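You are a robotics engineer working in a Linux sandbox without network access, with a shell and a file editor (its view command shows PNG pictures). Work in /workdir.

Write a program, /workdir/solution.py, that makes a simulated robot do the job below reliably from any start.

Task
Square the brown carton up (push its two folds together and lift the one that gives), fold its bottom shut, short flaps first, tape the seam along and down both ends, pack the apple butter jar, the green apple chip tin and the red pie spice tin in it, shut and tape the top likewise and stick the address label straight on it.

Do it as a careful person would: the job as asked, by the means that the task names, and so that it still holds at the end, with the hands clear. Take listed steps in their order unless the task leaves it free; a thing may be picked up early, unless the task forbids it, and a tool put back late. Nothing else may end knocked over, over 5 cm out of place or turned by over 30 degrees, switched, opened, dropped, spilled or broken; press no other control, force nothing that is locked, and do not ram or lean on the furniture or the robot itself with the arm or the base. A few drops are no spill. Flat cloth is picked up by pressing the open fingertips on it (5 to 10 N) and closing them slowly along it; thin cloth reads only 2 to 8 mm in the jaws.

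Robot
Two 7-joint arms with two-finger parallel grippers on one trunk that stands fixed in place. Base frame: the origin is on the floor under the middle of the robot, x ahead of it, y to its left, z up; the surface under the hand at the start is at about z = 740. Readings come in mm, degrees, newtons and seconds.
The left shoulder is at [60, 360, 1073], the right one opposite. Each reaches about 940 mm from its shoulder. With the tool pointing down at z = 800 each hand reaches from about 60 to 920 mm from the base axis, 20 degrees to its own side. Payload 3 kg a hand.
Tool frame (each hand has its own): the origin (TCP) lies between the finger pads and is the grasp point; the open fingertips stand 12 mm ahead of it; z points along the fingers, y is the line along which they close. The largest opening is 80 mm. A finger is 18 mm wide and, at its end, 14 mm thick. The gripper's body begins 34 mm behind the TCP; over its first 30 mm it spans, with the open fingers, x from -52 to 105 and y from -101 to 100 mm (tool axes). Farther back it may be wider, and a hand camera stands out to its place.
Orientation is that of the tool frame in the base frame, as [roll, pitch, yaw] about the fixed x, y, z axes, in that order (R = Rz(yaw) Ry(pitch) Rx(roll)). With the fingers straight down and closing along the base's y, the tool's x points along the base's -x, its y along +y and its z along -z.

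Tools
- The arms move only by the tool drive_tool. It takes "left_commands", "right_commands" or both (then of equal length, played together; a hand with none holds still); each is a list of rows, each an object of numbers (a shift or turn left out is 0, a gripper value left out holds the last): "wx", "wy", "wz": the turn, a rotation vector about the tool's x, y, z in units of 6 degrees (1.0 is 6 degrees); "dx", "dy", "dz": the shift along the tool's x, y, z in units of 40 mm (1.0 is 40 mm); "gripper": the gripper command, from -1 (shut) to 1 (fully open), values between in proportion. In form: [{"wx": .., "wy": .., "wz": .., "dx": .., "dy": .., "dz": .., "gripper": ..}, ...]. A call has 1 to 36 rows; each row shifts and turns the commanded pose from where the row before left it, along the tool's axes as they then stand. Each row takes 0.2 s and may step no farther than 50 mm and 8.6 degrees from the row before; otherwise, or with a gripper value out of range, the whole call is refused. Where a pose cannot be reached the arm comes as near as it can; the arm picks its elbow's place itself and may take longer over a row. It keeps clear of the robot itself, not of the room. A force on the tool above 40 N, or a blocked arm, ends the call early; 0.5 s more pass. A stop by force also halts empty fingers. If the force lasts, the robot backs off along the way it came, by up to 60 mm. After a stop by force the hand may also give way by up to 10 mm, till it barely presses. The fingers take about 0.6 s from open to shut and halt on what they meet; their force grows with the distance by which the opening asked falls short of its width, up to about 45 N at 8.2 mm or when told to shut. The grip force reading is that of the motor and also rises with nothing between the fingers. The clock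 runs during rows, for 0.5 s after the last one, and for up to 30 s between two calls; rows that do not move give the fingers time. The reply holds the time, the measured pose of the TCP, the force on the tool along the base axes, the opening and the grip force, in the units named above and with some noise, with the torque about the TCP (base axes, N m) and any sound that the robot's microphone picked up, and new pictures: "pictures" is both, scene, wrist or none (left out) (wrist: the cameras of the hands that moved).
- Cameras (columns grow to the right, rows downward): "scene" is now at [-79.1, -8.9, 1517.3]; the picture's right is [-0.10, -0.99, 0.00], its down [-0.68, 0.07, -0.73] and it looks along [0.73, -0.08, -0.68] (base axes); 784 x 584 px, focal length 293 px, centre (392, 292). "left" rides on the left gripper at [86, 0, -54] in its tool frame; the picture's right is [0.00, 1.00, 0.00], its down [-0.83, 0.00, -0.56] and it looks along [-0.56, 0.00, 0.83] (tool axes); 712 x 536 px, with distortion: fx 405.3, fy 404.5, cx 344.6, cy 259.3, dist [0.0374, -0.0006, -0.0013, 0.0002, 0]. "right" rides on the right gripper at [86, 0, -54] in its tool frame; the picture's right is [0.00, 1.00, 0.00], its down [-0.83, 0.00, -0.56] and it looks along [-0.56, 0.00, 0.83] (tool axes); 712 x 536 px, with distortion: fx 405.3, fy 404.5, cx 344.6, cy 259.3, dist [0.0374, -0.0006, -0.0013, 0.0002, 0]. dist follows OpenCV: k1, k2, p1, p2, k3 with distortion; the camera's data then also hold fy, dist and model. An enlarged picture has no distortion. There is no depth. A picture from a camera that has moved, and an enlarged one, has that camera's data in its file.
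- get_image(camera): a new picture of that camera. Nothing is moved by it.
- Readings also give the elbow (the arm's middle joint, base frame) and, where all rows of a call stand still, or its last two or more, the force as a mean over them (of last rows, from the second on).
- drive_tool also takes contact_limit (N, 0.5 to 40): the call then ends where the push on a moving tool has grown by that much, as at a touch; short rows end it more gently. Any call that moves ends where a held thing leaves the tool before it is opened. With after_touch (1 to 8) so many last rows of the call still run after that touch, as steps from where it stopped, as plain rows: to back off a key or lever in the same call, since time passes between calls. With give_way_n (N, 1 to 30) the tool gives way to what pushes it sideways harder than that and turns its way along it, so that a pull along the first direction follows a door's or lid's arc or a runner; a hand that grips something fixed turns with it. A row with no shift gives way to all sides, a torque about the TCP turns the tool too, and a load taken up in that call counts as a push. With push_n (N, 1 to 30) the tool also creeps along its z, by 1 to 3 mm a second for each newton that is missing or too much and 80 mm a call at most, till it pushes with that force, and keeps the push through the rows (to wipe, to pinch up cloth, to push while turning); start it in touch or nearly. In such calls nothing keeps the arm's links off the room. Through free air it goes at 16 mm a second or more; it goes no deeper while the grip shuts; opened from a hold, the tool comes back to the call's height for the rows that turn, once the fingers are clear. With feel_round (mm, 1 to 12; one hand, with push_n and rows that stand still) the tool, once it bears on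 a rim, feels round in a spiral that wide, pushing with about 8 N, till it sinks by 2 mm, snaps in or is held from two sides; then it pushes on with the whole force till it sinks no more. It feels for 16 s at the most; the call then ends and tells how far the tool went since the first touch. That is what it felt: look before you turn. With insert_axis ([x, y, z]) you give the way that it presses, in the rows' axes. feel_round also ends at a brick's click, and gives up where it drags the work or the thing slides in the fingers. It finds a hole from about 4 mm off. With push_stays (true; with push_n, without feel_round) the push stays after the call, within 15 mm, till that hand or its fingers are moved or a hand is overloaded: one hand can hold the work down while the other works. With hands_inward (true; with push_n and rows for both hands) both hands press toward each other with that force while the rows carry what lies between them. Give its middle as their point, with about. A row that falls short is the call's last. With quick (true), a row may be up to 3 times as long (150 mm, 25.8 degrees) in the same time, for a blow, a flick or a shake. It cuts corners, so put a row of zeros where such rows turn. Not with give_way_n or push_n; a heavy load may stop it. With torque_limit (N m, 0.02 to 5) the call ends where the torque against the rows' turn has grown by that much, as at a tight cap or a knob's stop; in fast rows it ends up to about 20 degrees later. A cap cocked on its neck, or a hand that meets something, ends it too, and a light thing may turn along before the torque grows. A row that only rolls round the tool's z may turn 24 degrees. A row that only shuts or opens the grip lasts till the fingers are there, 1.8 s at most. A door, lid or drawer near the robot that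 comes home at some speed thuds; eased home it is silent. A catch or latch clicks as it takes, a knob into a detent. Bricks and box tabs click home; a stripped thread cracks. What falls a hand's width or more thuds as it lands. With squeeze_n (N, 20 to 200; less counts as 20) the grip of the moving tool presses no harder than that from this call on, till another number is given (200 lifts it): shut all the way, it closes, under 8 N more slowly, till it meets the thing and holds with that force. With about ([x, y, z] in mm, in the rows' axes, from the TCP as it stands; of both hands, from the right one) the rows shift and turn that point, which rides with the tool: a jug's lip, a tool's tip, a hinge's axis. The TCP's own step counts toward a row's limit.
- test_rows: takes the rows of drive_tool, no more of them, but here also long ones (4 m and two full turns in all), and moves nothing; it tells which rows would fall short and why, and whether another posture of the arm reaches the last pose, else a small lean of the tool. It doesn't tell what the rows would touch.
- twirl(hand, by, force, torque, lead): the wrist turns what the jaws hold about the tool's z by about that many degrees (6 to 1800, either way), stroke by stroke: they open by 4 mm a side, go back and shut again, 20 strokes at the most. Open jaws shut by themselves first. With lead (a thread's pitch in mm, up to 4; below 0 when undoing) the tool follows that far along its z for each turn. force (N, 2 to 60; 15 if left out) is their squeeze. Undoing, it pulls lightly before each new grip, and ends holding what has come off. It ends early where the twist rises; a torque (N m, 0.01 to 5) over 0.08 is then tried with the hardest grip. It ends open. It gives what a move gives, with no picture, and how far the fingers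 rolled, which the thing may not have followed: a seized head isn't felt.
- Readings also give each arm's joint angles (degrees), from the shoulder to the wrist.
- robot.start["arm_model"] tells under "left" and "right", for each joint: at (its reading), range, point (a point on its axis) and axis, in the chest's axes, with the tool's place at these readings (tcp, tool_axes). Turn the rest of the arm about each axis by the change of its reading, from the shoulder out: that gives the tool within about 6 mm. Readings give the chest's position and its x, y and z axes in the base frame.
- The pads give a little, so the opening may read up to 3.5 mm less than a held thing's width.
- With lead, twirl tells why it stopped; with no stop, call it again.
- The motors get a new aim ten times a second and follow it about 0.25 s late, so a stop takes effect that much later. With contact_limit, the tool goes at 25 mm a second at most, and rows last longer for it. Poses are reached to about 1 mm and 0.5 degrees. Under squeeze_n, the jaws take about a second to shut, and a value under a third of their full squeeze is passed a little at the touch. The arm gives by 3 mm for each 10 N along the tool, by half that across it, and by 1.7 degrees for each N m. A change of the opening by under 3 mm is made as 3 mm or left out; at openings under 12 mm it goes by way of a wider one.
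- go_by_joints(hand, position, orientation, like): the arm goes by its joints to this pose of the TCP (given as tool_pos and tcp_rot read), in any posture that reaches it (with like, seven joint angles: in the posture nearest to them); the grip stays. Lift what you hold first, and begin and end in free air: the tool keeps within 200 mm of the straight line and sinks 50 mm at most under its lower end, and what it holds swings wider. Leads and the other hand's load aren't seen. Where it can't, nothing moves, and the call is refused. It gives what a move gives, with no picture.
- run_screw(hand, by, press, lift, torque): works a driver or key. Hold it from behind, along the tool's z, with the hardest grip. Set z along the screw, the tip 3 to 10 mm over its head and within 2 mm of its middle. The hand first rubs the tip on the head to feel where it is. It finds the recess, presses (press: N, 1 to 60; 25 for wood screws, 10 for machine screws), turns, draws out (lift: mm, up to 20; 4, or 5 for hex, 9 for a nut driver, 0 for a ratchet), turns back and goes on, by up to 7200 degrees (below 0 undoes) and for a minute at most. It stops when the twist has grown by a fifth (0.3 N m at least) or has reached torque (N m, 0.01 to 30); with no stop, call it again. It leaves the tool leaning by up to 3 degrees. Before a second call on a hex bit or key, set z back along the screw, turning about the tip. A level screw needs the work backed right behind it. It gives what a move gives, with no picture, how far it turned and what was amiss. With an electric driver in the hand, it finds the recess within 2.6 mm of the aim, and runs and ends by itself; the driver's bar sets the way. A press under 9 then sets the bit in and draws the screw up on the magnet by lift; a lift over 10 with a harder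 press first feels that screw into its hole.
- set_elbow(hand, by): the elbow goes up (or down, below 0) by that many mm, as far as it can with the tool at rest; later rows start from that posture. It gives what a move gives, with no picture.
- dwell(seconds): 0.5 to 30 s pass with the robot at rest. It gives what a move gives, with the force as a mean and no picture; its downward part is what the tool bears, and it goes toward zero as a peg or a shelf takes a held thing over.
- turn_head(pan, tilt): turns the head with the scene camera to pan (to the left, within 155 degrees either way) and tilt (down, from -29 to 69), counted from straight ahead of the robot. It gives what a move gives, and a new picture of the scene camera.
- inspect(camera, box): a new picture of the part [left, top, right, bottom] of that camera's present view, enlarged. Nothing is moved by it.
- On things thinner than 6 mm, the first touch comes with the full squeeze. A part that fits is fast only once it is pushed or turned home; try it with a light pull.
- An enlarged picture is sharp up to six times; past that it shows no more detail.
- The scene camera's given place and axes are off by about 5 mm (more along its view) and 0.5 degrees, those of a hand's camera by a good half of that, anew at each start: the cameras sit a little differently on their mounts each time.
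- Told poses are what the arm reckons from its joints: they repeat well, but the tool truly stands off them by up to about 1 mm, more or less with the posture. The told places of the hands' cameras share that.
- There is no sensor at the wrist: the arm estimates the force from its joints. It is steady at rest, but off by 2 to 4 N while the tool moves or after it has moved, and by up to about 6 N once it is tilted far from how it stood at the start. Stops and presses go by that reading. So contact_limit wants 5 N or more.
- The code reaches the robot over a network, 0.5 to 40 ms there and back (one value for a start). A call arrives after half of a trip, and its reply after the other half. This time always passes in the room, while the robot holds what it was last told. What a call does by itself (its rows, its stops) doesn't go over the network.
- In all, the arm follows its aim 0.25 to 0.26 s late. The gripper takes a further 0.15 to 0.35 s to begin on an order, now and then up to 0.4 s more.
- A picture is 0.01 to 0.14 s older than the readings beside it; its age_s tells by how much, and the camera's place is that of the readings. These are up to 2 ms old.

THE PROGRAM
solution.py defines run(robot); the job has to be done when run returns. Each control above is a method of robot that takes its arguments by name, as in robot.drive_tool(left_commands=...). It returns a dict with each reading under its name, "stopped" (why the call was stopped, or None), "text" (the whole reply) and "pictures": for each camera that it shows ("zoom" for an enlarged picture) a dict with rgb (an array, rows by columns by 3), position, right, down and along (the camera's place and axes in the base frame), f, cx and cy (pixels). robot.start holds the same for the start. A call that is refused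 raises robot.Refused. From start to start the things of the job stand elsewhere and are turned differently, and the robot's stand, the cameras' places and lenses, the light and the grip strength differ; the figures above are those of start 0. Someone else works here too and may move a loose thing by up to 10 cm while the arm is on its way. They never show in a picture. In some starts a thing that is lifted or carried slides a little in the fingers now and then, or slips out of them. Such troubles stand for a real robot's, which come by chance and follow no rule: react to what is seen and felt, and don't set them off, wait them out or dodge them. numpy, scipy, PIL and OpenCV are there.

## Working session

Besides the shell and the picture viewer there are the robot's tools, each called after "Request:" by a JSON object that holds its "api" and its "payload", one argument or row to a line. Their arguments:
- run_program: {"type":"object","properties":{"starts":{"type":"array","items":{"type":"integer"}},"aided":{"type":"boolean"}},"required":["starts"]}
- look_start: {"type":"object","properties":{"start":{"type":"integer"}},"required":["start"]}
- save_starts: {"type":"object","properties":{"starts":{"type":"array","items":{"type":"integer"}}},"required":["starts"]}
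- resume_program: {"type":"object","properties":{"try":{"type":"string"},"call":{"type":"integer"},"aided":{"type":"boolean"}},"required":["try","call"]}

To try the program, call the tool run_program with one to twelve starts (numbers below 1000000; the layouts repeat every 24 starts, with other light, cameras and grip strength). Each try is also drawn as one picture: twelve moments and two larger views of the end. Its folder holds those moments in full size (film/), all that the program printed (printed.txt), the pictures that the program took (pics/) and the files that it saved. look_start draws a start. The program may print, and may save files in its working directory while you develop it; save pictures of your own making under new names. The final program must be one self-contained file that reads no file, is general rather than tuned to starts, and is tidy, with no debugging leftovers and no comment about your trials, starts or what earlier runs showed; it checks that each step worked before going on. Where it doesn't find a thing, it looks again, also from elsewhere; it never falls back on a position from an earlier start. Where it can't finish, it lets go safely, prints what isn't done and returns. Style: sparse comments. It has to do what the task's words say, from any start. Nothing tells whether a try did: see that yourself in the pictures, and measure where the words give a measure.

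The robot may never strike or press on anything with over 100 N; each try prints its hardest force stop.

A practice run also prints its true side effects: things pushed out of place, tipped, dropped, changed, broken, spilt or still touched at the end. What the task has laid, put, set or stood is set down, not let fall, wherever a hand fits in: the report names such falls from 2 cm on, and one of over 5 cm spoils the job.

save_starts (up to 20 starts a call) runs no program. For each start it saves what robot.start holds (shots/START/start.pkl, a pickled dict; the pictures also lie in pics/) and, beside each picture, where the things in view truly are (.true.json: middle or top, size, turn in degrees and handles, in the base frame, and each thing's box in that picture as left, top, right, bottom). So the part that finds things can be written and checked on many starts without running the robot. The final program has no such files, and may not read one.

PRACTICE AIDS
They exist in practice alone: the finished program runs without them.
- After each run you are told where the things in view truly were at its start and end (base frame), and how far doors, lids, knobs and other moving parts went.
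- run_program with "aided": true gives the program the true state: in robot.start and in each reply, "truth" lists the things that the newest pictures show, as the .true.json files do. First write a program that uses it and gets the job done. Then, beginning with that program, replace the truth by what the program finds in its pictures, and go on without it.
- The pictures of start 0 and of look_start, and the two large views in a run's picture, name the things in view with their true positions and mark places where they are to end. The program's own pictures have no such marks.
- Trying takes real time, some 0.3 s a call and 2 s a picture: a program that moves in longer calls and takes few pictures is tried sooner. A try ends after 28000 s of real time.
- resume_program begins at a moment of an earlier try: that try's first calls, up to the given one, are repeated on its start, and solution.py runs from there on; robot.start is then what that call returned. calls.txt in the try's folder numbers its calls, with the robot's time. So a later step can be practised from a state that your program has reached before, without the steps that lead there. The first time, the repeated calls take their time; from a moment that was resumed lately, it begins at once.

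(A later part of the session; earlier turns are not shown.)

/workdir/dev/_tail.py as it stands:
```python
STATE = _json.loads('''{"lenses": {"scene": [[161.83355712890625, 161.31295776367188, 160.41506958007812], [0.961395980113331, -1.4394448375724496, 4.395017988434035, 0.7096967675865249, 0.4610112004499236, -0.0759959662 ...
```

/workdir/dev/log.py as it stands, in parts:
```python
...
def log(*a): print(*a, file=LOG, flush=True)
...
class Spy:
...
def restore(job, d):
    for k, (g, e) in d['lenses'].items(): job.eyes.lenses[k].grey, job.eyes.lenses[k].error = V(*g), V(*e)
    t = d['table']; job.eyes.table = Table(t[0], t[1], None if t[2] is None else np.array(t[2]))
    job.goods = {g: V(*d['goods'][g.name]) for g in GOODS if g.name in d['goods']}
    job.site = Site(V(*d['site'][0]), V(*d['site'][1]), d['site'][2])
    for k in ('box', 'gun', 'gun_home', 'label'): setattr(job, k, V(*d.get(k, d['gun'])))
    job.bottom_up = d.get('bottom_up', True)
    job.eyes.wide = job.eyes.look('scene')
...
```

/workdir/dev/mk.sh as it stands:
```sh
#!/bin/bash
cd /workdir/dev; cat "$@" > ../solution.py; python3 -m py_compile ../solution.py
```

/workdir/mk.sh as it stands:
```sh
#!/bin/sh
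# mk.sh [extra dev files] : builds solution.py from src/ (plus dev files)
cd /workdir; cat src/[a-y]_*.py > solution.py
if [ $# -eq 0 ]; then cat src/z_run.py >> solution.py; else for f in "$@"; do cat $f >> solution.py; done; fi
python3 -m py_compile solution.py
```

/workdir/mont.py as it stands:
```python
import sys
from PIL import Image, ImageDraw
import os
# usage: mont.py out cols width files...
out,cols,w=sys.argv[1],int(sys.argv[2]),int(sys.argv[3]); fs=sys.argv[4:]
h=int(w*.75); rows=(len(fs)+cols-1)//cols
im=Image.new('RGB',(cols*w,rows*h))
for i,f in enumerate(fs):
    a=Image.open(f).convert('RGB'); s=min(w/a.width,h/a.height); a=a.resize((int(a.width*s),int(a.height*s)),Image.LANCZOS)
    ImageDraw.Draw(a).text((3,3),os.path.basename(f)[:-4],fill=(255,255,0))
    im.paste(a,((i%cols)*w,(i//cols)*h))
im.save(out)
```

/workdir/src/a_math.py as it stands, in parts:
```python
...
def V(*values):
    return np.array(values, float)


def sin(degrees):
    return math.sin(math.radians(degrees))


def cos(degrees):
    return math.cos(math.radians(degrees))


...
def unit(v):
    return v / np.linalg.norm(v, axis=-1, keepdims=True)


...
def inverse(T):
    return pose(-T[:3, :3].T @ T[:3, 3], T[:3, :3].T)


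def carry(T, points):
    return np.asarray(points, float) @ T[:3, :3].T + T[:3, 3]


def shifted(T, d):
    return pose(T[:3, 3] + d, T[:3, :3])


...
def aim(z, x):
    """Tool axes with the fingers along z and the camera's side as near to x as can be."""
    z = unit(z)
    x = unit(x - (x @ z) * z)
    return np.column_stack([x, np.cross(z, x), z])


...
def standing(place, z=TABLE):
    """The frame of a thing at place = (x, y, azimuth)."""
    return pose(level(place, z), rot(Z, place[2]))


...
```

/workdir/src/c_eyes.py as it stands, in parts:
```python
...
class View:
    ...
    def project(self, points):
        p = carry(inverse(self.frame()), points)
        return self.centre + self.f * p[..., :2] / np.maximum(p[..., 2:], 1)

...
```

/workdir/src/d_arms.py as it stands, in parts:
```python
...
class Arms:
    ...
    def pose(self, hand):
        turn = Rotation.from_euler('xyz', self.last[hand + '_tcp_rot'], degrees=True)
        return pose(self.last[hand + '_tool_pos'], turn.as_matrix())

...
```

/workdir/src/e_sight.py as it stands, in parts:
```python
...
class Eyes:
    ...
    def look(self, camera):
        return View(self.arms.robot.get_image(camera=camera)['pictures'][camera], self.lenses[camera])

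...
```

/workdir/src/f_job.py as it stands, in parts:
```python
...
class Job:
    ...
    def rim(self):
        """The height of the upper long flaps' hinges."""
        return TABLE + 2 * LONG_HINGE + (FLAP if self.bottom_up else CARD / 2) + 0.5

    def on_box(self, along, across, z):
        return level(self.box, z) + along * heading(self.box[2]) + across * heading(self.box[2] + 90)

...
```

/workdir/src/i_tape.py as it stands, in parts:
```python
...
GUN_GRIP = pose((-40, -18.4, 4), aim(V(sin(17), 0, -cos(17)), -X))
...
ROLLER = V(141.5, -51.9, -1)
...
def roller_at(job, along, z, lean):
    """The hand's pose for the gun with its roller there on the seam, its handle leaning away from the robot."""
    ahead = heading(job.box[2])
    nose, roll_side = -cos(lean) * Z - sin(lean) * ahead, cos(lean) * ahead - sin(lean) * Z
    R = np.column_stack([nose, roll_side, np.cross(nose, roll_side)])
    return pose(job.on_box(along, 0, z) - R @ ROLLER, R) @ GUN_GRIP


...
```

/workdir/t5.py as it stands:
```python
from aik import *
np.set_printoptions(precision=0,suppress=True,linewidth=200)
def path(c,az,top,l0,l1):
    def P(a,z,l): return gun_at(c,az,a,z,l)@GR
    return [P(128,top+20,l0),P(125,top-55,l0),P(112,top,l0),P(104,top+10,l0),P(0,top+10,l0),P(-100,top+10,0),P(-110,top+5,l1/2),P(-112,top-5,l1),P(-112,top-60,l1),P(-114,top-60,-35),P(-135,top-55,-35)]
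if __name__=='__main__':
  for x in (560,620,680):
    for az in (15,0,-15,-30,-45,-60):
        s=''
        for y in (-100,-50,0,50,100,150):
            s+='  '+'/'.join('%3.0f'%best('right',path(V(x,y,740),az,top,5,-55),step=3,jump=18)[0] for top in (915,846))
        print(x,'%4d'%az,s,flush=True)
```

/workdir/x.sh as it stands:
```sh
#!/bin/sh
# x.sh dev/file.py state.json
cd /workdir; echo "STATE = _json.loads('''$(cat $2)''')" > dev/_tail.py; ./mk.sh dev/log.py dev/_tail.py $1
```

Request:
{"api": "resume_program", "payload": {
  "try": "044_start0",
  "call": 176,
  "aided": true
}}

```text
start 0: the program crashed; ended at 388 s after 11 calls; force stops 0; side effects: parcel back bottom is still touched; parcel front bottom is still touched; parcel gun is still touched; picture: runs/045_start0/film.png
truly, at the start (base frame, mm): brown carton middle [646.0, -33.0, 742.0], turned -85.0 degrees; apple butter jar middle [726.0, 272.0, 773.0], turned 1.0 degrees; brown carton inside top [601.0, -38.0, 813.0], turned -85.0 degrees; green apple chip tin middle [732.0, 158.0, 775.0], turned -71.0 degrees; red pie spice tin middle [810.0, 46.0, 767.0], turned 113.0 degrees; address label middle [626.0, -371.0, 815.0], turned -71.0 degrees; brown carton back bottom flap middle [573.0, -181.0, 751.0], turned to 0.0 degrees (shut 90.0, open 0.0); label feeder middle [650.0, -362.0, 777.0], turned -71.0 degrees; brown carton back wall middle [659.0, -173.0, 751.0], turned to 178.0 degrees (shut 90.0, open 0.0); brown carton left bottom flap middle [561.0, -11.0, 748.0], turned to 0.0 degrees (shut 90.0, open 0.0); brown carton left wall middle [643.0, -3.0, 748.0], turned to 2.0 degrees (shut 90.0, open 0.0); brown carton front bottom flap middle [560.0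, -42.0, 742.0], turned to 0.0 degrees (shut 90.0, open 0.0); brown carton back top flap middle [745.0, -164.0, 751.0], turned to 0.0 degrees (shut 90.0, open 0.0); brown carton left top flap middle [725.0, 5.0, 748.0], turned to 0.0 degrees (shut 90.0, open 0.0); brown carton front top flap middle [731.0, -25.0, 742.0], turned to 0.0 degrees (shut 90.0, open 0.0)
truly, at the end (base frame, mm): brown carton middle [611.0, -68.0, 861.0], turned 2.0 degrees; apple butter jar middle [758.0, 374.0, 773.0], turned 1.0 degrees; green apple chip tin middle [557.0, 375.0, 775.0], turned -85.0 degrees; red pie spice tin middle [662.0, 370.0, 767.0], turned 82.0 degrees; address label middle [626.0, -371.0, 815.0], turned -71.0 degrees; brown carton left bottom flap middle [542.0, 2.0, 908.0], turned to 89.7 degrees (shut 90.0, open 0.0); red tape gun middle [808.0, -207.0, 1090.0], turned -50.0 degrees; brown carton left wall middle [507.0, 1.0, 861.0], turned to 89.9 degrees (shut 90.0, open 0.0); brown carton front bottom flap middle [610.0, -32.0, 912.0], turned to 89.7 degrees (shut 90.0, open 0.0); brown carton back bottom flap middle [607.0, 40.0, 912.0], turned to 90.0 degrees (shut 90.0, open 0.0); brown carton back wall middle [606.0, 76.0, 861.0], turned to 90.1 degrees (shut 90.0, open 0.0); brown carton right bottom flap middle [675.0, 6.0, 908.0], turned to 89.7 degrees (shut 90.0, open 0.0); brown carton left top flap middle [507.0, 1.0, 779.0], turned to 0.0 degrees (shut 90.0, open 0.0); brown carton front top flap middle [611.0, -68.0, 775.0], turned to 0.7 degrees (shut 90.0, open 0.0); brown carton back top flap middle [606.0, 75.0, 775.0], turned to 1.1 degrees (shut 90.0, open 0.0); brown carton right wall middle [710.0, 7.0, 861.0], turned to 89.9 degrees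 (shut 90.0, open 0.0)
truly, parts that move: brown carton back bottom flap turns from 90 (shut) to 0 (open) degrees: 0 at the start, -1.4 to 90 on the way, 90 at the end; brown carton back wall turns from 90 (shut) to 0 (open) degrees: 178 at the start, 90.1 to 178 on the way, 90.1 at the end; brown carton left bottom flap turns from 90 (shut) to 0 (open) degrees: 0 at the start, 0 to 110.1 on the way, 89.7 at the end; brown carton left wall turns from 90 (shut) to 0 (open) degrees: 2 at the start, 2 to 89.9 on the way, 89.9 at the end; brown carton front bottom flap turns from 90 (shut) to 0 (open) degrees: 0 at the start, -0.4 to 90 on the way, 89.7 at the end; brown carton back top flap turns from 90 (shut) to 0 (open) degrees: 0 at the start, -0.3 to 6.8 on the way, 1.1 at the end; brown carton left top flap turns from 90 (shut) to 0 (open) degrees: 0 at the start, 0 to 0 on the way, 0 at the end; brown carton front top flap turns from 90 (shut) to 0 (open) degrees: 0 at the start, 0 to 1.2 on the way, 0.7 at the end
Traceback (most recent call last):
  File "solution.py", line 1539, in run
    go(shifted(arms.aimed['right'], 200 * Z), at(150, 65, FAR), step=30, turn=6)
    ~~^^^^^^^^^^^^^^^^^^^^^^^^^^^^^^^^^^^^^^^^^^^^^^^^^^^^^^^^^^^^^^^^^^^^^^^^^^
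  File "solution.py", line 1538, in go
    arms.go('right', list(way), **k); log('     tq', arms.last['right_torque'], 'roller', carry(inverse(standing(job.box, top)) @ arms.pose('right') @ inverse(GUN_GRIP), ROLLER))
    ~~~~~~~^^^^^^^^^^^^^^^^^^^^^^^^^
  File "solution.py", line 611, in go
    return self.move(**{hand: way}, jaws=None if jaws is None else {hand: jaws}, **options)
           ~~~~~~~~~^^^^^^^^^^^^^^^^^^^^^^^^^^^^^^^^^^^^^^^^^^^^^^^^^^^^^^^^^^^^^^^^^^^^^^^
  File "solution.py", line 602, in move
    raise Trouble(reply['stopped'] or 'a pose was out of reach')
<run_path>.Trouble: a pose was out of reach
```

```bash
cd /workdir && cut -c1-400 runs/045_start0/log.txt | tail -11; cat t6.py | head -60; cat lib.py | head -40
```

```text
177 [0.0] get_i restore:1512 back B=41.5 front B=37.5
178 [0.0] inspe search:724>zoom_across:686 back B=41.5 front B=37.5 [611.0, -68.0, 861.0] 2.0 90
179 [368.6] drive take_gun:1230>locate_gun:1192 |r p666.1,-534.7,882.2 F-1.7,1.3,-0.3 o49.7 g0 q3,26,-18,121,28,20,-30 
180 [368.6] get_i take_gun:1230>locate_gun:1193 back B=41.5 [611.0, -68.0, 861.0] 2.0 90
181 [369.8] drive take_gun:1235>grip_gun:1201 |r p691.4,-538.6,814.2 F-0.4,0.3,1.0 o49.7 g0 q-2,37,-12,113,32,16,-34 
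182 [372.3] drive take_gun:1235>grip_gun:1202 |r p690.1,-539.1,772.8 F-2.1,0.6,0.3 o49.7 g0 q-4,42,-9,111,34,12,-36 
183 [373.6] drive take_gun:1235>grip_gun:1204 |r p690.0,-539.0,772.8 F-3.2,0.3,1.8 o22.1 g45 q-4,42,-9,111,34,12,-36 
184 [376.2] drive take_gun:1236 |r p690.7,-539.6,892.0 F-2.0,1.1,-4.0 o22.1 g45 q3,28,-18,116,26,23,-28 
185 [380.3] drive hold_flaps:1266 |l p536.1,1.2,985.7 F0.6,0.4,0.4 o70.1 g0 q23,14,15,114,-4,53,42 
186 [383.1] drive hold_flaps:1267 |l p536.2,0.3,926.6 F-1.2,-0.9,14.4 o69.1 g0 q24,19,14,116,-6,45,43 
187 [388.3] drive  |r p780.0,-202.8,1125.2 F-2.0,-1.3,-4.5 o22.1 g45 q3,58,-9,27,50,109,67 right hand out of reach, approached as far as the arm can: row 21 (row 21: the arm is stretched; short by 28.0 mm and 6.0 degrees)
from t5 import *
for x in (580,600,620,640,660):
    for az in (10,5,0,-5,-10):
        s=''
        for y in (-75,-50,-25,0,25,50,75,100):
            s+='  '+'/'.join('%3.0f'%best('right',path(V(x,y,740),az,top,5,-55),step=2,jump=18)[0] for top in (915,846))
        print(x,'%4d'%az,s,flush=True)
for c,az in ((V(600,0,740),2),(V(640,0,740),-4)):
  for top in (915,846): print(best('right',path(c,az,top,5,-55),step=2,jump=18)[2])
import glob, json, os, sys, time, pickle
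for f in sorted(glob.glob('/workdir/src/[a-y]_*.py')): exec(compile(open(f).read(), f, 'exec'))
import tools
np.set_printoptions(precision=1, suppress=True, linewidth=200)
def draw(view, solids, img=None, col=(0,255,255)):
    img = np.clip(view.rgb,0,255).astype(np.uint8) if img is None else img
    for s in solids:
        h = cv2.convexHull(view.project(s).astype(np.float32))
        cv2.polylines(img, [np.round(h*16).astype(np.int32)], True, col, 1, cv2.LINE_AA, 4)
    return img
def show(view, colour, solids, reach=4, k=2, tone=False):
    t=view.tone(colour); o=Outline(view,t,solids,reach); uv=o.points(np.vstack(solids))
    img=(np.dstack([t]*3)*200 if tone else np.clip(view.rgb,0,255)).astype(np.uint8)
    img=cv2.resize(img,None,fx=k,fy=k,interpolation=cv2.INTER_LINEAR)
    for a,b,keep in zip(uv,o.edge,o.keep):
        if keep:
            cv2.circle(img,tuple(((a+.5)*k).astype(int)),1,(0,255,255),-1); cv2.circle(img,tuple(((b+.5)*k).astype(int)),1,(255,0,0),-1)
    lo=np.maximum(uv.min(0)-25,0).astype(int)*k; hi=(uv.max(0)+25).astype(int)*k
    return img[lo[1]:hi[1],lo[0]:hi[0]]
def sheet(ims,cols,w,name='v/a.png'):
    ims=[cv2.resize(a,(w,int(a.shape[0]*w/a.shape[1])),interpolation=cv2.INTER_AREA) for a in ims]
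    rows=[]
    for i in range(0,len(ims),cols):
        r=ims[i:i+cols]; h=max(a.shape[0] for a in r); row=np.zeros((h,w*cols,3),np.uint8)
        for j,a in enumerate(r): row[:a.shape[0],j*w:(j+1)*w]=a
        rows.append(row)
    tools.save('/workdir/'+name,np.vstack(rows))
def true_things(i):
    T={}
    for f in glob.glob(f'/workdir/shots/{i%24}/pics/*.true.json'):
        for t in json.load(open(f))['things']: T[t['name']]=t
    return T
def true_flat(i):
    T=true_things(i)
    if 'brown carton' in T: c=T['brown carton']; return V(*(V(*c['centre'])+70*heading(c['yaw']))[:2],c['yaw'])
    c=T['brown carton inside']; y=c['yaw']; p=V(*c.get('centre',c.get('top')))+45*heading(y+90)+70*heading(y); return V(p[0],p[1],y)
def pics(d,kind): return [tools.load(f) for f in sorted(glob.glob(f'/workdir/{d}/pics/*_{kind}.png')) if not os.path.basename(f).startswith('000')]
```

```bash
cd /workdir && sed -i 's/at(150, 65, FAR), step=30/at(145, 50, 5), step=30/; s/^FAR, NEAR, CUT = .*/FAR, NEAR, CUT = 5, -70, -38/' dev/x3.py && ./x.sh dev/x3.py runs/044_start0/state_fold1.json
```

```text
(no output)
```

Request:
{"api": "resume_program", "payload": {
  "try": "044_start0",
  "call": 176,
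  "aided": true
}}

```text
start 0: the program ran to its end; ended at 457 s after 47 calls; force stops 0; side effects: parcel gun is still touched; picture: runs/046_start0/film.png
truly, at the start (base frame, mm): brown carton middle [646.0, -33.0, 742.0], turned -85.0 degrees; apple butter jar middle [726.0, 272.0, 773.0], turned 1.0 degrees; brown carton inside top [601.0, -38.0, 813.0], turned -85.0 degrees; green apple chip tin middle [732.0, 158.0, 775.0], turned -71.0 degrees; red pie spice tin middle [810.0, 46.0, 767.0], turned 113.0 degrees; address label middle [626.0, -371.0, 815.0], turned -71.0 degrees; brown carton back bottom flap middle [573.0, -181.0, 751.0], turned to 0.0 degrees (shut 90.0, open 0.0); label feeder middle [650.0, -362.0, 777.0], turned -71.0 degrees; brown carton back wall middle [659.0, -173.0, 751.0], turned to 178.0 degrees (shut 90.0, open 0.0); brown carton left bottom flap middle [561.0, -11.0, 748.0], turned to 0.0 degrees (shut 90.0, open 0.0); brown carton left wall middle [643.0, -3.0, 748.0], turned to 2.0 degrees (shut 90.0, open 0.0); brown carton front bottom flap middle [560.0, -42.0, 742.0], turned to 0.0 degrees (shut 90.0, open 0.0); brown carton back top flap middle [745.0, -164.0, 751.0], turned to 0.0 degrees (shut 90.0, open 0.0); brown carton left top flap middle [725.0, 5.0, 748.0], turned to 0.0 degrees (shut 90.0, open 0.0); brown carton front top flap middle [731.0, -25.0, 742.0], turned to 0.0 degrees (shut 90.0, open 0.0)
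truly, at the end (base frame, mm): brown carton middle [617.0, -66.0, 861.0], turned 3.0 degrees; apple butter jar middle [758.0, 374.0, 773.0], turned 1.0 degrees; brown carton inside top [613.0, 5.0, 906.0], turned 3.0 degrees; green apple chip tin middle [557.0, 375.0, 775.0], turned -85.0 degrees; red pie spice tin middle [662.0, 370.0, 767.0], turned 82.0 degrees; address label middle [626.0, -371.0, 815.0], turned -71.0 degrees; red tape gun middle [732.0, -527.0, 1048.0], turned -7.0 degrees; brown carton right top flap middle [714.0, 11.0, 779.0], turned to -0.0 degrees (shut 90.0, open 0.0); brown carton back wall middle [608.0, 77.0, 861.0], turned to 90.1 degrees (shut 90.0, open 0.0); brown carton back bottom flap middle [611.0, 41.0, 912.0], turned to 90.1 degrees (shut 90.0, open 0.0); brown carton back top flap middle [609.0, 76.0, 775.0], turned to 0.9 degrees (shut 90.0, open 0.0); brown carton front bottom flap middle [615.0, -31.0, 912.0], turned to 90.1 degrees (shut 90.0, open 0.0); brown carton left bottom flap middle [547.0, 1.0, 908.0], turned to 89.8 degrees (shut 90.0, open 0.0); label feeder middle [650.0, -362.0, 777.0], turned -71.0 degrees; brown carton front top flap middle [617.0, -66.0, 775.0], turned to 0.9 degrees (shut 90.0, open 0.0); leaflet middle [1029.0, -117.0, 873.0], turned -84.0 degrees
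truly, parts that move: brown carton back bottom flap turns from 90 (shut) to 0 (open) degrees: 0 at the start, 0 to 90.1 on the way, 90.1 at the end; brown carton back wall turns from 90 (shut) to 0 (open) degrees: 178 at the start, 90.1 to 178 on the way, 90.1 at the end; brown carton left bottom flap turns from 90 (shut) to 0 (open) degrees: 0 at the start, 0 to 89.8 on the way, 89.8 at the end; brown carton left wall turns from 90 (shut) to 0 (open) degrees: 2 at the start, 2 to 89.9 on the way, 89.9 at the end; brown carton front bottom flap turns from 90 (shut) to 0 (open) degrees: 0 at the start, 0 to 90.2 on the way, 90.1 at the end; brown carton back top flap turns from 90 (shut) to 0 (open) degrees: 0 at the start, 0 to 0.9 on the way, 0.9 at the end; brown carton left top flap turns from 90 (shut) to 0 (open) degrees: 0 at the start, 0 to 0 on the way, 0 at the end; brown carton front top flap turns from 90 (shut) to 0 (open) degrees: 0 at the start, 0 to 0.9 on the way, 0.9 at the end
```

```bash
cd /workdir && cut -c1-200 runs/046_start0/log.txt | sed -n '11,$p' | sed 's/drive  //; s/o22.1 g4. //' | awk '/^ +tq/{printf "%s\n",$0;next}{printf "%s",$0; if ($0 !~ /\|r/) printf "\n"}'; python3 mont.py v/a.png 3 520 $(ls runs/046_start0/pics/*.png | tail -5)
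```

```text
187 [389.0] |r p802.4,4.2,1143.0 F-2.6,-1.1,-4.1 q14,50,1,53,75,76,86      tq [-0.17, -0.32, -0.23] roller [145.7   0.8  50.3]
188 [391.2] |r p793.0,4.5,1038.2 F-2.4,-1.9,-4.1 q15,51,-1,62,79,74,75      tq [-0.18, -0.28, -0.39] roller [135.2   0.4 -54.2]
189 [392.9] |r p776.6,4.3,1038.8 F-1.8,-1.3,-4.0 q15,47,-0,69,80,73,72      tq [0.03, -0.18, -0.18] roller [118.8   0.7 -53.6]
190 [394.1] |r p773.8,4.3,1038.2 F-1.2,-1.0,-4.0 q15,47,-0,70,80,72,72      tq [-0.11, -0.19, -0.13] roller [116.    0.7 -54.2]
191 [395.2] |r p771.3,3.7,1038.7 F1.1,-0.7,-3.8 q15,46,-0,71,80,72,71      tq [-0.05, -0.63, 0.0] roller [116.    0.3 -54.4]
192 [396.4] |r p769.3,3.5,1038.8 F3.2,-0.8,-4.2 q15,45,0,72,80,72,70      tq [0.01, -1.05, -0.05] roller [115.9   0.3 -54.8]
193 [396.4] get_i  back B=89.9 front B=89.8 left B=89.7 left wall=89.9 right B=89.7 right wall=89.9 [611.0, -68.0, 862.0] 2.0 90
194 [398.6] |r p768.6,2.7,1073.8 F2.2,-1.0,-5.6 q15,43,0,72,79,72,73 heard: rip     tq [-0.07, -1.02, -0.42] roller [115.4  -1.1 -19.8]
195 [401.5] |r p792.2,3.7,1092.1 F-1.0,-2.3,-2.8 q14,51,0,56,76,79,91 heard: rip     tq [-0.13, -0.43, -0.3] roller [104.2  -0.3  11. ]
196 [404.7] |r p706.8,2.1,1092.7 F-1.3,-0.8,3.2 q16,32,-1,87,80,75,80 heard: rip, rip     tq [-0.08, 0.23, -0.27] roller [16.4  0.7 12.7]
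197 [404.7] get_i  back B=90.1 front B=90.2 left B=89.8 left wall=89.9 right B=89.8 right wall=89.9 [611.0, -68.0, 861.0] 2.0 90
198 [404.7] get_i  back B=90.1 front B=90.2 left B=89.8 left wall=89.9 right B=89.8 right wall=89.9 [611.0, -68.0, 861.0] 2.0 90
199 [406.2] drive hold_from_the_side:1279 |l p535.7,1.8,944.1 F-2.3,0.8,-1.0 o70.1 g0 q23,17,14,116,-6,48,43 
200 [411.1] drive hold_from_the_side:1280 |l p619.2,54.8,953.1 F-0.7,-1.3,0.2 o60.0 g0 q13,20,9,116,63,43,-114 
201 [412.8] drive hold_from_the_side:1282 |l p619.3,54.5,928.1 F-1.8,-0.7,7.7 o59.8 g0 q15,22,7,116,66,42,-118 
202 [415.0] |r p646.8,-0.5,1092.2 F-1.4,-1.4,3.0 q17,22,0,102,82,72,76 heard: rip     tq [0.16, 0.22, -0.26] roller [-44.2   0.2  12.5]
203 [417.1] |r p586.3,-2.0,1090.8 F-2.5,-1.3,-3.7 q18,12,2,115,84,70,72 heard: rip     tq [-0.22, -0.03, -0.25] roller [-103.1    0.2   10.3]
204 [419.1] |r p537.5,-3.7,1104.9 F-2.4,-2.5,-5.4 q19,2,3,126,89,64,56      tq [0.06, -0.3, -0.37] roller [-108.     0.5    9.5]
205 [420.8] |r p490.0,-5.1,1107.4 F-1.9,-1.1,-4.2 q21,-7,5,136,95,59,39      tq [-0.01, -0.19, -0.18] roller [-109.8    1.     8.5]
206 [422.6] |r p444.2,-6.1,1097.8 F-2.8,-1.0,-3.7 q23,-14,8,145,104,54,21      tq [-0.03, -0.1, -0.31] roller [-111.2    0.6    6.6]
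207 [424.3] |r p402.0,-8.3,1077.5 F-2.4,-1.1,-3.6 q24,-19,10,154,116,53,-0      tq [-0.06, 0.0, -0.24] roller [-111.4   -0.8    4.9]
208 [426.1] |r p365.2,-9.1,1046.7 F-1.7,-1.5,-3.9 q25,-20,13,160,128,56,-23      tq [-0.16, 0.05, -0.14] roller [-112.2   -0.2    2.4]
209 [427.8] |r p336.3,-9.0,1008.7 F-3.5,-1.4,-3.6 q25,-17,16,166,139,63,-48      tq [-0.11, 0.0, -0.07] roller [-113.1    0.7    0.9]
210 [429.4] |r p336.0,-8.8,988.9 F-6.1,-1.8,-3.4 q24,-12,16,166,139,65,-51 heard: rip     tq [-0.29, 0.3, -0.1] roller [-114.1    0.8  -20.1]
211 [431.1] |r p336.2,-9.0,963.3 F-5.3,-1.8,-3.1 q23,-7,16,165,140,68,-55      tq [-0.37, 0.31, 0.11] roller [-114.1    0.6  -46. ]
212 [432.9] |r p336.6,-9.7,935.7 F-6.6,-1.0,-3.5 q22,0,15,164,139,72,-60      tq [-0.42, 0.31, 0.05] roller [-113.7    0.2  -73.6]
213 [434.4] |r p350.3,-8.5,957.1 F-3.8,-1.1,-4.9 q22,-4,15,162,136,66,-47      tq [-0.25, -0.15, -0.3] roller [-113.8    1.1  -72.2]
214 [436.0] |r p367.1,-8.4,976.2 F-2.2,-0.9,-4.4 q22,-7,14,160,132,62,-34      tq [-0.17, -0.08, -0.13] roller [-113.8    0.1  -71.5]
215 [437.5] |r p387.1,-8.1,992.9 F-2.5,-0.4,-4.4 q22,-8,13,157,126,59,-21      tq [-0.22, 0.15, -0.26] roller [-113.5    0.2  -71.2]
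216 [439.1] |r p407.2,-6.8,1006.6 F-10.2,-1.3,-2.2 q21,-7,12,153,118,58,-7      tq [-0.23, 0.28, -0.02] roller [-117.6    2.5  -72.3]
217 [442.1] |r p457.9,-6.2,1139.9 F-2.2,-1.1,-4.6 q20,-15,8,141,96,57,42      tq [-0.19, -0.19, -0.28] roller [-135.     0.7   41.5]
218 [446.3] |l p449.5,449.9,1050.4 F-0.2,-0.9,-0.8 o60.0 g0 q-18,-25,4,147,2,58,-14 
219 [447.9] |r p596.3,-2.3,1183.9 F-1.6,-0.8,-4.2 q15,6,4,111,81,68,72 heard: snap220 [452.5] |r p689.4,-539.8,1051.6 F-1.3,1.2,-4.5 q-4,12,-13,111,8,41,-15 221 [452.5] inspe   [617.0, -66.0, 861.0] 3.0 90
222 [456.9] |l p831.1,152.2,927.9 F-0.9,-0.8,-0.7 o79.9 g0 q7,43,10,86,-33,26,-51 
223 [456.9] get_i  back B=90.1 front B=90.1 left B=89.8 right B=89.8 right wall=89.9 [617.0, -66.0, 861.0] 3.0 90
```

View /workdir/v/a.png

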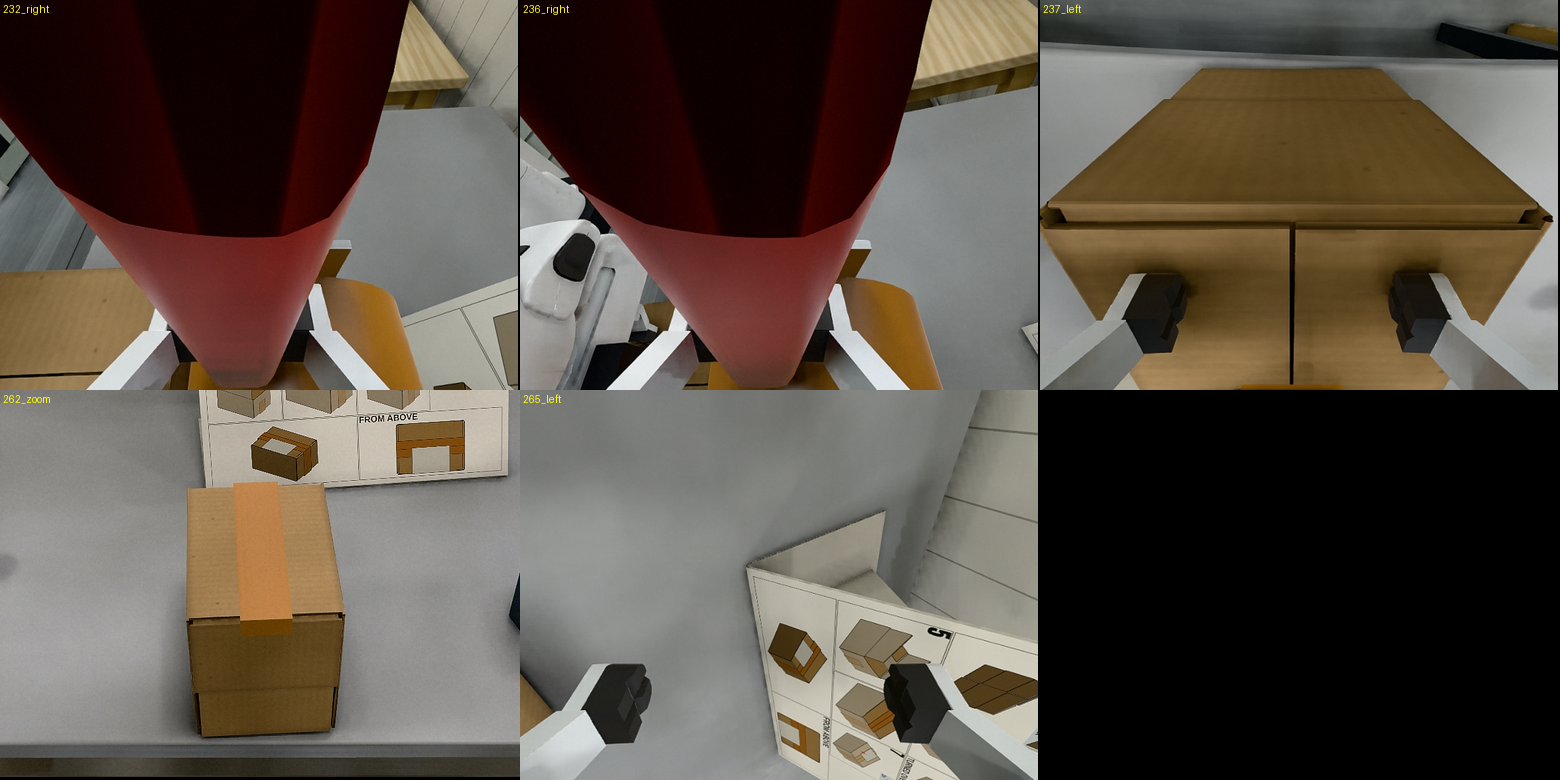

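```bash
cd /workdir && ls runs/027_start3/*.png runs/028_start3/*.png runs/027_start3/pics | head -30; python3 mont.py v/a.png 3 520 $(ls runs/027_start3/q*.png runs/027_start3/pics/*zoom.png 2>/dev/null | tail -3)
```

```text
runs/027_start3/film.png
runs/027_start3/q0.png
runs/027_start3/q1.png
runs/028_start3/film.png
runs/028_start3/q0.png

runs/027_start3/pics:
207_zoom.json
207_zoom.png
208_scene.json
208_scene.png
214_right.json
214_right.png
218_scene.json
218_scene.png
219_zoom.json
219_zoom.png
221_left.json
221_left.png
```

View /workdir/v/a.png

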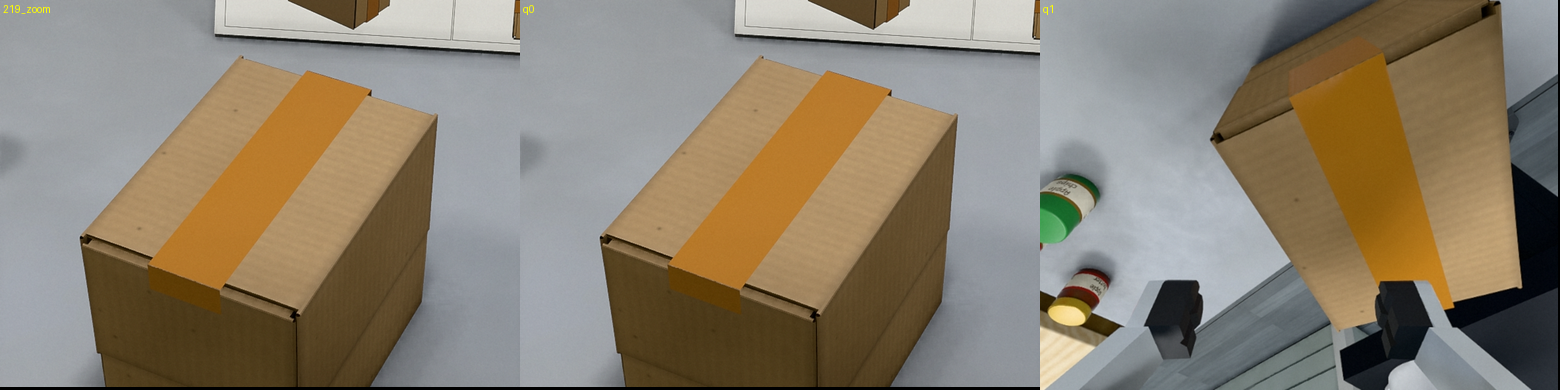

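```bash
cd /workdir && sed -n 209,214p runs/046_start0/calls.txt | cut -c1-100; cat > dev/x4.py <<'E'
BASE = 212
def run(robot):
    spy = Spy(robot); job = Job(spy); restore(job, STATE); arms = job.arms
    top = job.rim() + 1.75
    def at(along, dz, lean): return roller_at(job, along, top + dz, lean)
    def go(*way, **k):
        arms.go('right', list(way), **k); log('     tq', arms.last['right_torque'], 'roller', carry(inverse(standing(job.box, top)) @ arms.pose('right') @ inverse(GUN_GRIP), ROLLER))
    arms.aimed['right'] = at(-111.5, -73, -70)
    go(at(-115, -73, -70), wait=1)
    T = arms.aimed['left']
    target = job.on_box(-104, 0, top - 40)
    cam = target + V(-70, 170, 40)
    d = unit(target - cam); x = unit(Z - (Z @ d) * d)
    R = aim(cos(34) * d + sin(34) * x, x)
    U = pose(cam - R @ V(86, 0, -54), R)
    U = pose(cam - R @ V(86, 0, -54), R) if U[2, 3] > 800 else U
    log(U)
    arms.go('left', [shifted(T, 30 * Z), shifted(T, 80 * Z + 140 * Y), shifted(U, 60 * Y + 40 * Z), U], jaws=80, step=30, wait=2)
    job.eyes.look('left')
    for l in (-55, -46):
        go(at(-115, -73, l), turn=3, wait=2); job.eyes.look('left')
    for z, l in ((-65, -42), (-60, -38), (-55, -34)):
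        go(at(-115, z, l), turn=3, wait=2); job.eyes.look('left')
    go(at(-135, -50, -34), step=5, wait=2); job.eyes.look('left')
    go(at(-135, 40, -15), step=15, turn=4); job.eyes.look('left')
E
./x.sh dev/x4.py runs/044_start0/state_fold1.json
```

```text
209 427.8 s drive_tool
210 429.4 s drive_tool
211 431.1 s drive_tool
212 432.9 s drive_tool
213 434.4 s drive_tool
214 436.0 s drive_tool
```

Request:
{"api": "resume_program", "payload": {
  "try": "046_start0",
  "call": 212,
  "aided": true
}}

```text
start 0: the program crashed; ended at 440 s after 3 calls; force stops 0; side effects: parcel gun is still touched; picture: runs/047_start0/film.png
truly, at the start (base frame, mm): brown carton middle [646.0, -33.0, 742.0], turned -85.0 degrees; apple butter jar middle [726.0, 272.0, 773.0], turned 1.0 degrees; brown carton inside top [601.0, -38.0, 813.0], turned -85.0 degrees; green apple chip tin middle [732.0, 158.0, 775.0], turned -71.0 degrees; red pie spice tin middle [810.0, 46.0, 767.0], turned 113.0 degrees; address label middle [626.0, -371.0, 815.0], turned -71.0 degrees; brown carton back bottom flap middle [573.0, -181.0, 751.0], turned to 0.0 degrees (shut 90.0, open 0.0); label feeder middle [650.0, -362.0, 777.0], turned -71.0 degrees; brown carton back wall middle [659.0, -173.0, 751.0], turned to 178.0 degrees (shut 90.0, open 0.0); brown carton left bottom flap middle [561.0, -11.0, 748.0], turned to 0.0 degrees (shut 90.0, open 0.0); brown carton left wall middle [643.0, -3.0, 748.0], turned to 2.0 degrees (shut 90.0, open 0.0); brown carton front bottom flap middle [560.0, -42.0, 742.0], turned to 0.0 degrees (shut 90.0, open 0.0); brown carton back top flap middle [745.0, -164.0, 751.0], turned to 0.0 degrees (shut 90.0, open 0.0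); brown carton left top flap middle [725.0, 5.0, 748.0], turned to 0.0 degrees (shut 90.0, open 0.0); brown carton front top flap middle [731.0, -25.0, 742.0], turned to 0.0 degrees (shut 90.0, open 0.0)
truly, at the end (base frame, mm): brown carton middle [611.0, -66.0, 861.0], turned 2.0 degrees; apple butter jar middle [758.0, 374.0, 773.0], turned 1.0 degrees; brown carton inside top [609.0, 5.0, 906.0], turned 2.0 degrees; green apple chip tin middle [557.0, 375.0, 775.0], turned -85.0 degrees; red pie spice tin middle [662.0, 370.0, 767.0], turned 82.0 degrees; address label middle [626.0, -371.0, 815.0], turned -71.0 degrees; red tape gun middle [376.0, -5.0, 937.0], turned 2.0 degrees; brown carton back wall middle [606.0, 77.0, 861.0], turned to 90.1 degrees (shut 90.0, open 0.0); brown carton back bottom flap middle [608.0, 42.0, 912.0], turned to 90.1 degrees (shut 90.0, open 0.0); brown carton left bottom flap middle [543.0, 3.0, 908.0], turned to 89.8 degrees (shut 90.0, open 0.0); brown carton left wall middle [507.0, 2.0, 861.0], turned to 89.9 degrees (shut 90.0, open 0.0); brown carton back top flap middle [607.0, 76.0, 775.0], turned to 1.9 degrees (shut 90.0, open 0.0); brown carton right bottom flap middle [675.0, 8.0, 908.0], turned to 89.8 degrees (shut 90.0, open 0.0); brown carton front bottom flap middle [610.0, -31.0, 912.0], turned to 90.1 degrees (shut 90.0, open 0.0); brown carton left top flap middle [507.0, 2.0, 779.0], turned to 0.0 degrees (shut 90.0, open 0.0); brown carton right top flap middle [711.0, 9.0, 779.0], turned to -0.0 degrees (shut 90.0, open 0.0)
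truly, parts that move: brown carton back bottom flap turns from 90 (shut) to 0 (open) degrees: 0 at the start, 0 to 90.1 on the way, 90.1 at the end; brown carton back wall turns from 90 (shut) to 0 (open) degrees: 178 at the start, 90.1 to 178 on the way, 90.1 at the end; brown carton left bottom flap turns from 90 (shut) to 0 (open) degrees: 0 at the start, 0 to 89.8 on the way, 89.8 at the end; brown carton left wall turns from 90 (shut) to 0 (open) degrees: 2 at the start, 2 to 89.9 on the way, 89.9 at the end; brown carton front bottom flap turns from 90 (shut) to 0 (open) degrees: 0 at the start, 0 to 90.2 on the way, 90.1 at the end; brown carton back top flap turns from 90 (shut) to 0 (open) degrees: 0 at the start, 0 to 1.9 on the way, 1.9 at the end; brown carton left top flap turns from 90 (shut) to 0 (open) degrees: 0 at the start, 0 to 0 on the way, 0 at the end; brown carton front top flap turns from 90 (shut) to 0 (open) degrees: 0 at the start, 0 to 0.8 on the way, 0.6 at the end
Traceback (most recent call last):
  File "solution.py", line 1547, in run
    arms.go('left', [shifted(T, 30 * Z), shifted(T, 80 * Z + 140 * Y), shifted(U, 60 * Y + 40 * Z), U], jaws=80, step=30, wait=2)
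    ~~~~~~~^^^^^^^^^^^^^^^^^^^^^^^^^^^^^^^^^^^^^^^^^^^^^^^^^^^^^^^^^^^^^^^^^^^^^^^^^^^^^^^^^^^^^^^^^^^^^^^^^^^^^^^^^^^^^^^^^^^^^^
  File "solution.py", line 611, in go
    return self.move(**{hand: way}, jaws=None if jaws is None else {hand: jaws}, **options)
           ~~~~~~~~~^^^^^^^^^^^^^^^^^^^^^^^^^^^^^^^^^^^^^^^^^^^^^^^^^^^^^^^^^^^^^^^^^^^^^^^
  File "solution.py", line 602, in move
    raise Trouble(reply['stopped'] or 'a pose was out of reach')
<run_path>.Trouble: a pose was out of reach
```

```bash
cd /workdir && tail -3 runs/047_start0/log.txt | cut -c1-300; python3 - <<'E'
p='dev/x4.py'; s=open(p).read()
a=s.index("    cam = target"); b=s.index("    arms.go('left'")
s=s[:a]+"""    cam = target + V(-75, 290, 150)
    R = aim(-sin(25) * Y - cos(25) * Z, Y)
    U = pose(cam - R @ V(86, 0, -54), R)
    def see():
        uv = job.eyes.look('left').project(target)
        spy.inspect(camera='left', box=[uv[0] - 110, uv[1] - 90, uv[0] + 110, uv[1] + 75])
"""+s[b:].replace("job.eyes.look('left')","see()")
open(p,'w').write(s)
E
./x.sh dev/x4.py runs/044_start0/state_fold1.json
```

```text
 [  0.9   0.    0.4 854.6]
 [  0.    0.    0.    1. ]]
215 [439.7] drive  |l p541.3,175.1,948.5 F-1.9,-3.6,1.2 o79.9 g0 q111,74,-83,157,164,82,-209 left hand out of reach, approached as far as the arm can: row 18 (row 18: joint 5, 7 at its end (1 is at the shoulder); short by 4.0 mm and 3.0 degrees)
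```

Request:
{"api": "resume_program", "payload": {
  "try": "046_start0",
  "call": 212
}}

```text
start 0: the program ran to its end; ended at 451 s after 26 calls; force stops 0; side effects: parcel gun is still touched; picture: runs/048_start0/film.png
truly, at the start (base frame, mm): brown carton middle [646.0, -33.0, 742.0], turned -85.0 degrees; apple butter jar middle [726.0, 272.0, 773.0], turned 1.0 degrees; brown carton inside top [601.0, -38.0, 813.0], turned -85.0 degrees; green apple chip tin middle [732.0, 158.0, 775.0], turned -71.0 degrees; red pie spice tin middle [810.0, 46.0, 767.0], turned 113.0 degrees; address label middle [626.0, -371.0, 815.0], turned -71.0 degrees; brown carton back bottom flap middle [573.0, -181.0, 751.0], turned to 0.0 degrees (shut 90.0, open 0.0); label feeder middle [650.0, -362.0, 777.0], turned -71.0 degrees; brown carton back wall middle [659.0, -173.0, 751.0], turned to 178.0 degrees (shut 90.0, open 0.0); brown carton left bottom flap middle [561.0, -11.0, 748.0], turned to 0.0 degrees (shut 90.0, open 0.0); brown carton left wall middle [643.0, -3.0, 748.0], turned to 2.0 degrees (shut 90.0, open 0.0); brown carton front bottom flap middle [560.0, -42.0, 742.0], turned to 0.0 degrees (shut 90.0, open 0.0); brown carton back top flap middle [745.0, -164.0, 751.0], turned to 0.0 degrees (shut 90.0, open 0.0); brown carton left top flap middle [725.0, 5.0, 748.0], turned to 0.0 degrees (shut 90.0, open 0.0); brown carton front top flap middle [731.0, -25.0, 742.0], turned to 0.0 degrees (shut 90.0, open 0.0)
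truly, at the end (base frame, mm): brown carton middle [614.0, -68.0, 861.0], turned 2.0 degrees; apple butter jar middle [758.0, 374.0, 773.0], turned 1.0 degrees; brown carton inside top [612.0, 4.0, 906.0], turned 2.0 degrees; green apple chip tin middle [557.0, 375.0, 775.0], turned -85.0 degrees; address label middle [626.0, -371.0, 815.0], turned -71.0 degrees; red tape gun middle [485.0, -2.0, 1103.0], turned 2.0 degrees; brown carton left bottom flap middle [546.0, 2.0, 908.0], turned to 89.8 degrees (shut 90.0, open 0.0); brown carton left wall middle [510.0, 1.0, 861.0], turned to 89.9 degrees (shut 90.0, open 0.0); brown carton back bottom flap middle [611.0, 40.0, 912.0], turned to 90.1 degrees (shut 90.0, open 0.0); brown carton back wall middle [610.0, 76.0, 861.0], turned to 90.1 degrees (shut 90.0, open 0.0); brown carton front bottom flap middle [613.0, -32.0, 912.0], turned to 90.1 degrees (shut 90.0, open 0.0); brown carton left top flap middle [510.0, 1.0, 779.0], turned to 0.0 degrees (shut 90.0, open 0.0); brown carton back top flap middle [610.0, 75.0, 775.0], turned to 1.1 degrees (shut 90.0, open 0.0); brown carton right wall middle [714.0, 8.0, 861.0], turned to 89.9 degrees (shut 90.0, open 0.0)
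truly, parts that move: brown carton back bottom flap turns from 90 (shut) to 0 (open) degrees: 0 at the start, 0 to 90.1 on the way, 90.1 at the end; brown carton back wall turns from 90 (shut) to 0 (open) degrees: 178 at the start, 90.1 to 178 on the way, 90.1 at the end; brown carton left bottom flap turns from 90 (shut) to 0 (open) degrees: 0 at the start, 0 to 89.8 on the way, 89.8 at the end; brown carton left wall turns from 90 (shut) to 0 (open) degrees: 2 at the start, 2 to 89.9 on the way, 89.9 at the end; brown carton front bottom flap turns from 90 (shut) to 0 (open) degrees: 0 at the start, 0 to 90.1 on the way, 90.1 at the end; brown carton back top flap turns from 90 (shut) to 0 (open) degrees: 0 at the start, 0 to 1.1 on the way, 1.1 at the end; brown carton left top flap turns from 90 (shut) to 0 (open) degrees: 0 at the start, 0 to 0 on the way, 0 at the end; brown carton front top flap turns from 90 (shut) to 0 (open) degrees: 0 at the start, 0 to 0 on the way, 0 at the end
```

```bash
cd /workdir && grep -v "get_i\|inspe" runs/048_start0/log.txt | cut -c1-160; python3 mont.py v/a.png 4 390 runs/048_start0/pics/*zoom.png
```

```text
214 [433.9] drive  |r p333.4,-9.4,935.8 F-2.6,-1.0,-4.5 o22.1 g45 q23,-0,15,164,140,72,-61 
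     tq [-0.03, 0.04, -0.23] roller [-116.     0.2  -72. ]
215 [438.1] drive  |l p428.3,190.3,1008.8 F-1.8,-0.4,0.4 o79.9 g0 q10,-23,8,154,38,47,-98 
218 [440.1] drive  |r p363.8,-8.5,973.7 F-2.5,-0.8,-4.4 o22.1 g45 q22,-7,14,160,132,63,-36 
     tq [-0.18, 0.01, -0.3] roller [-114.4    0.8  -71.4]
221 [441.8] drive  |r p384.9,-8.5,992.5 F-2.8,-1.4,-4.1 o22.1 g45 q22,-8,13,157,126,59,-21 
     tq [-0.27, -0.16, -0.25] roller [-115.9   -0.4  -71.8]
224 [443.2] drive  |r p395.6,-7.7,1007.4 F-2.1,-2.1,-4.7 o22.1 g44 q22,-9,13,155,122,58,-13 
     tq [-0.14, 0.02, -0.44] roller [-116.4    0.2  -64.4]
227 [444.7] drive  |r p407.5,-7.7,1018.9 F-2.1,-1.6,-4.7 o22.1 g45 q21,-10,12,153,119,57,-6 heard: snap
     tq [-0.22, -0.07, -0.25] roller [-115.1   -0.4  -58.9]
230 [446.2] drive  |r p419.0,-7.3,1029.5 F-1.7,-1.5,-3.9 o22.1 g45 q21,-10,11,151,115,56,1 
     tq [-0.34, -0.03, -0.25] roller [-115.    -0.3  -53.8]
233 [448.2] drive  |r p398.7,-7.5,1033.6 F-0.4,-1.0,-4.2 o22.1 g45 q22,-13,12,154,117,56,1 
     tq [-0.07, -0.07, -0.08] roller [-135.3    0.1  -49.7]
236 [450.7] drive  |r p457.8,-6.0,1138.8 F-2.4,-0.7,-5.0 o22.1 g46 q20,-15,8,141,96,57,42 
     tq [-0.06, -0.26, -0.53] roller [-135.     0.3   40.4]
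```

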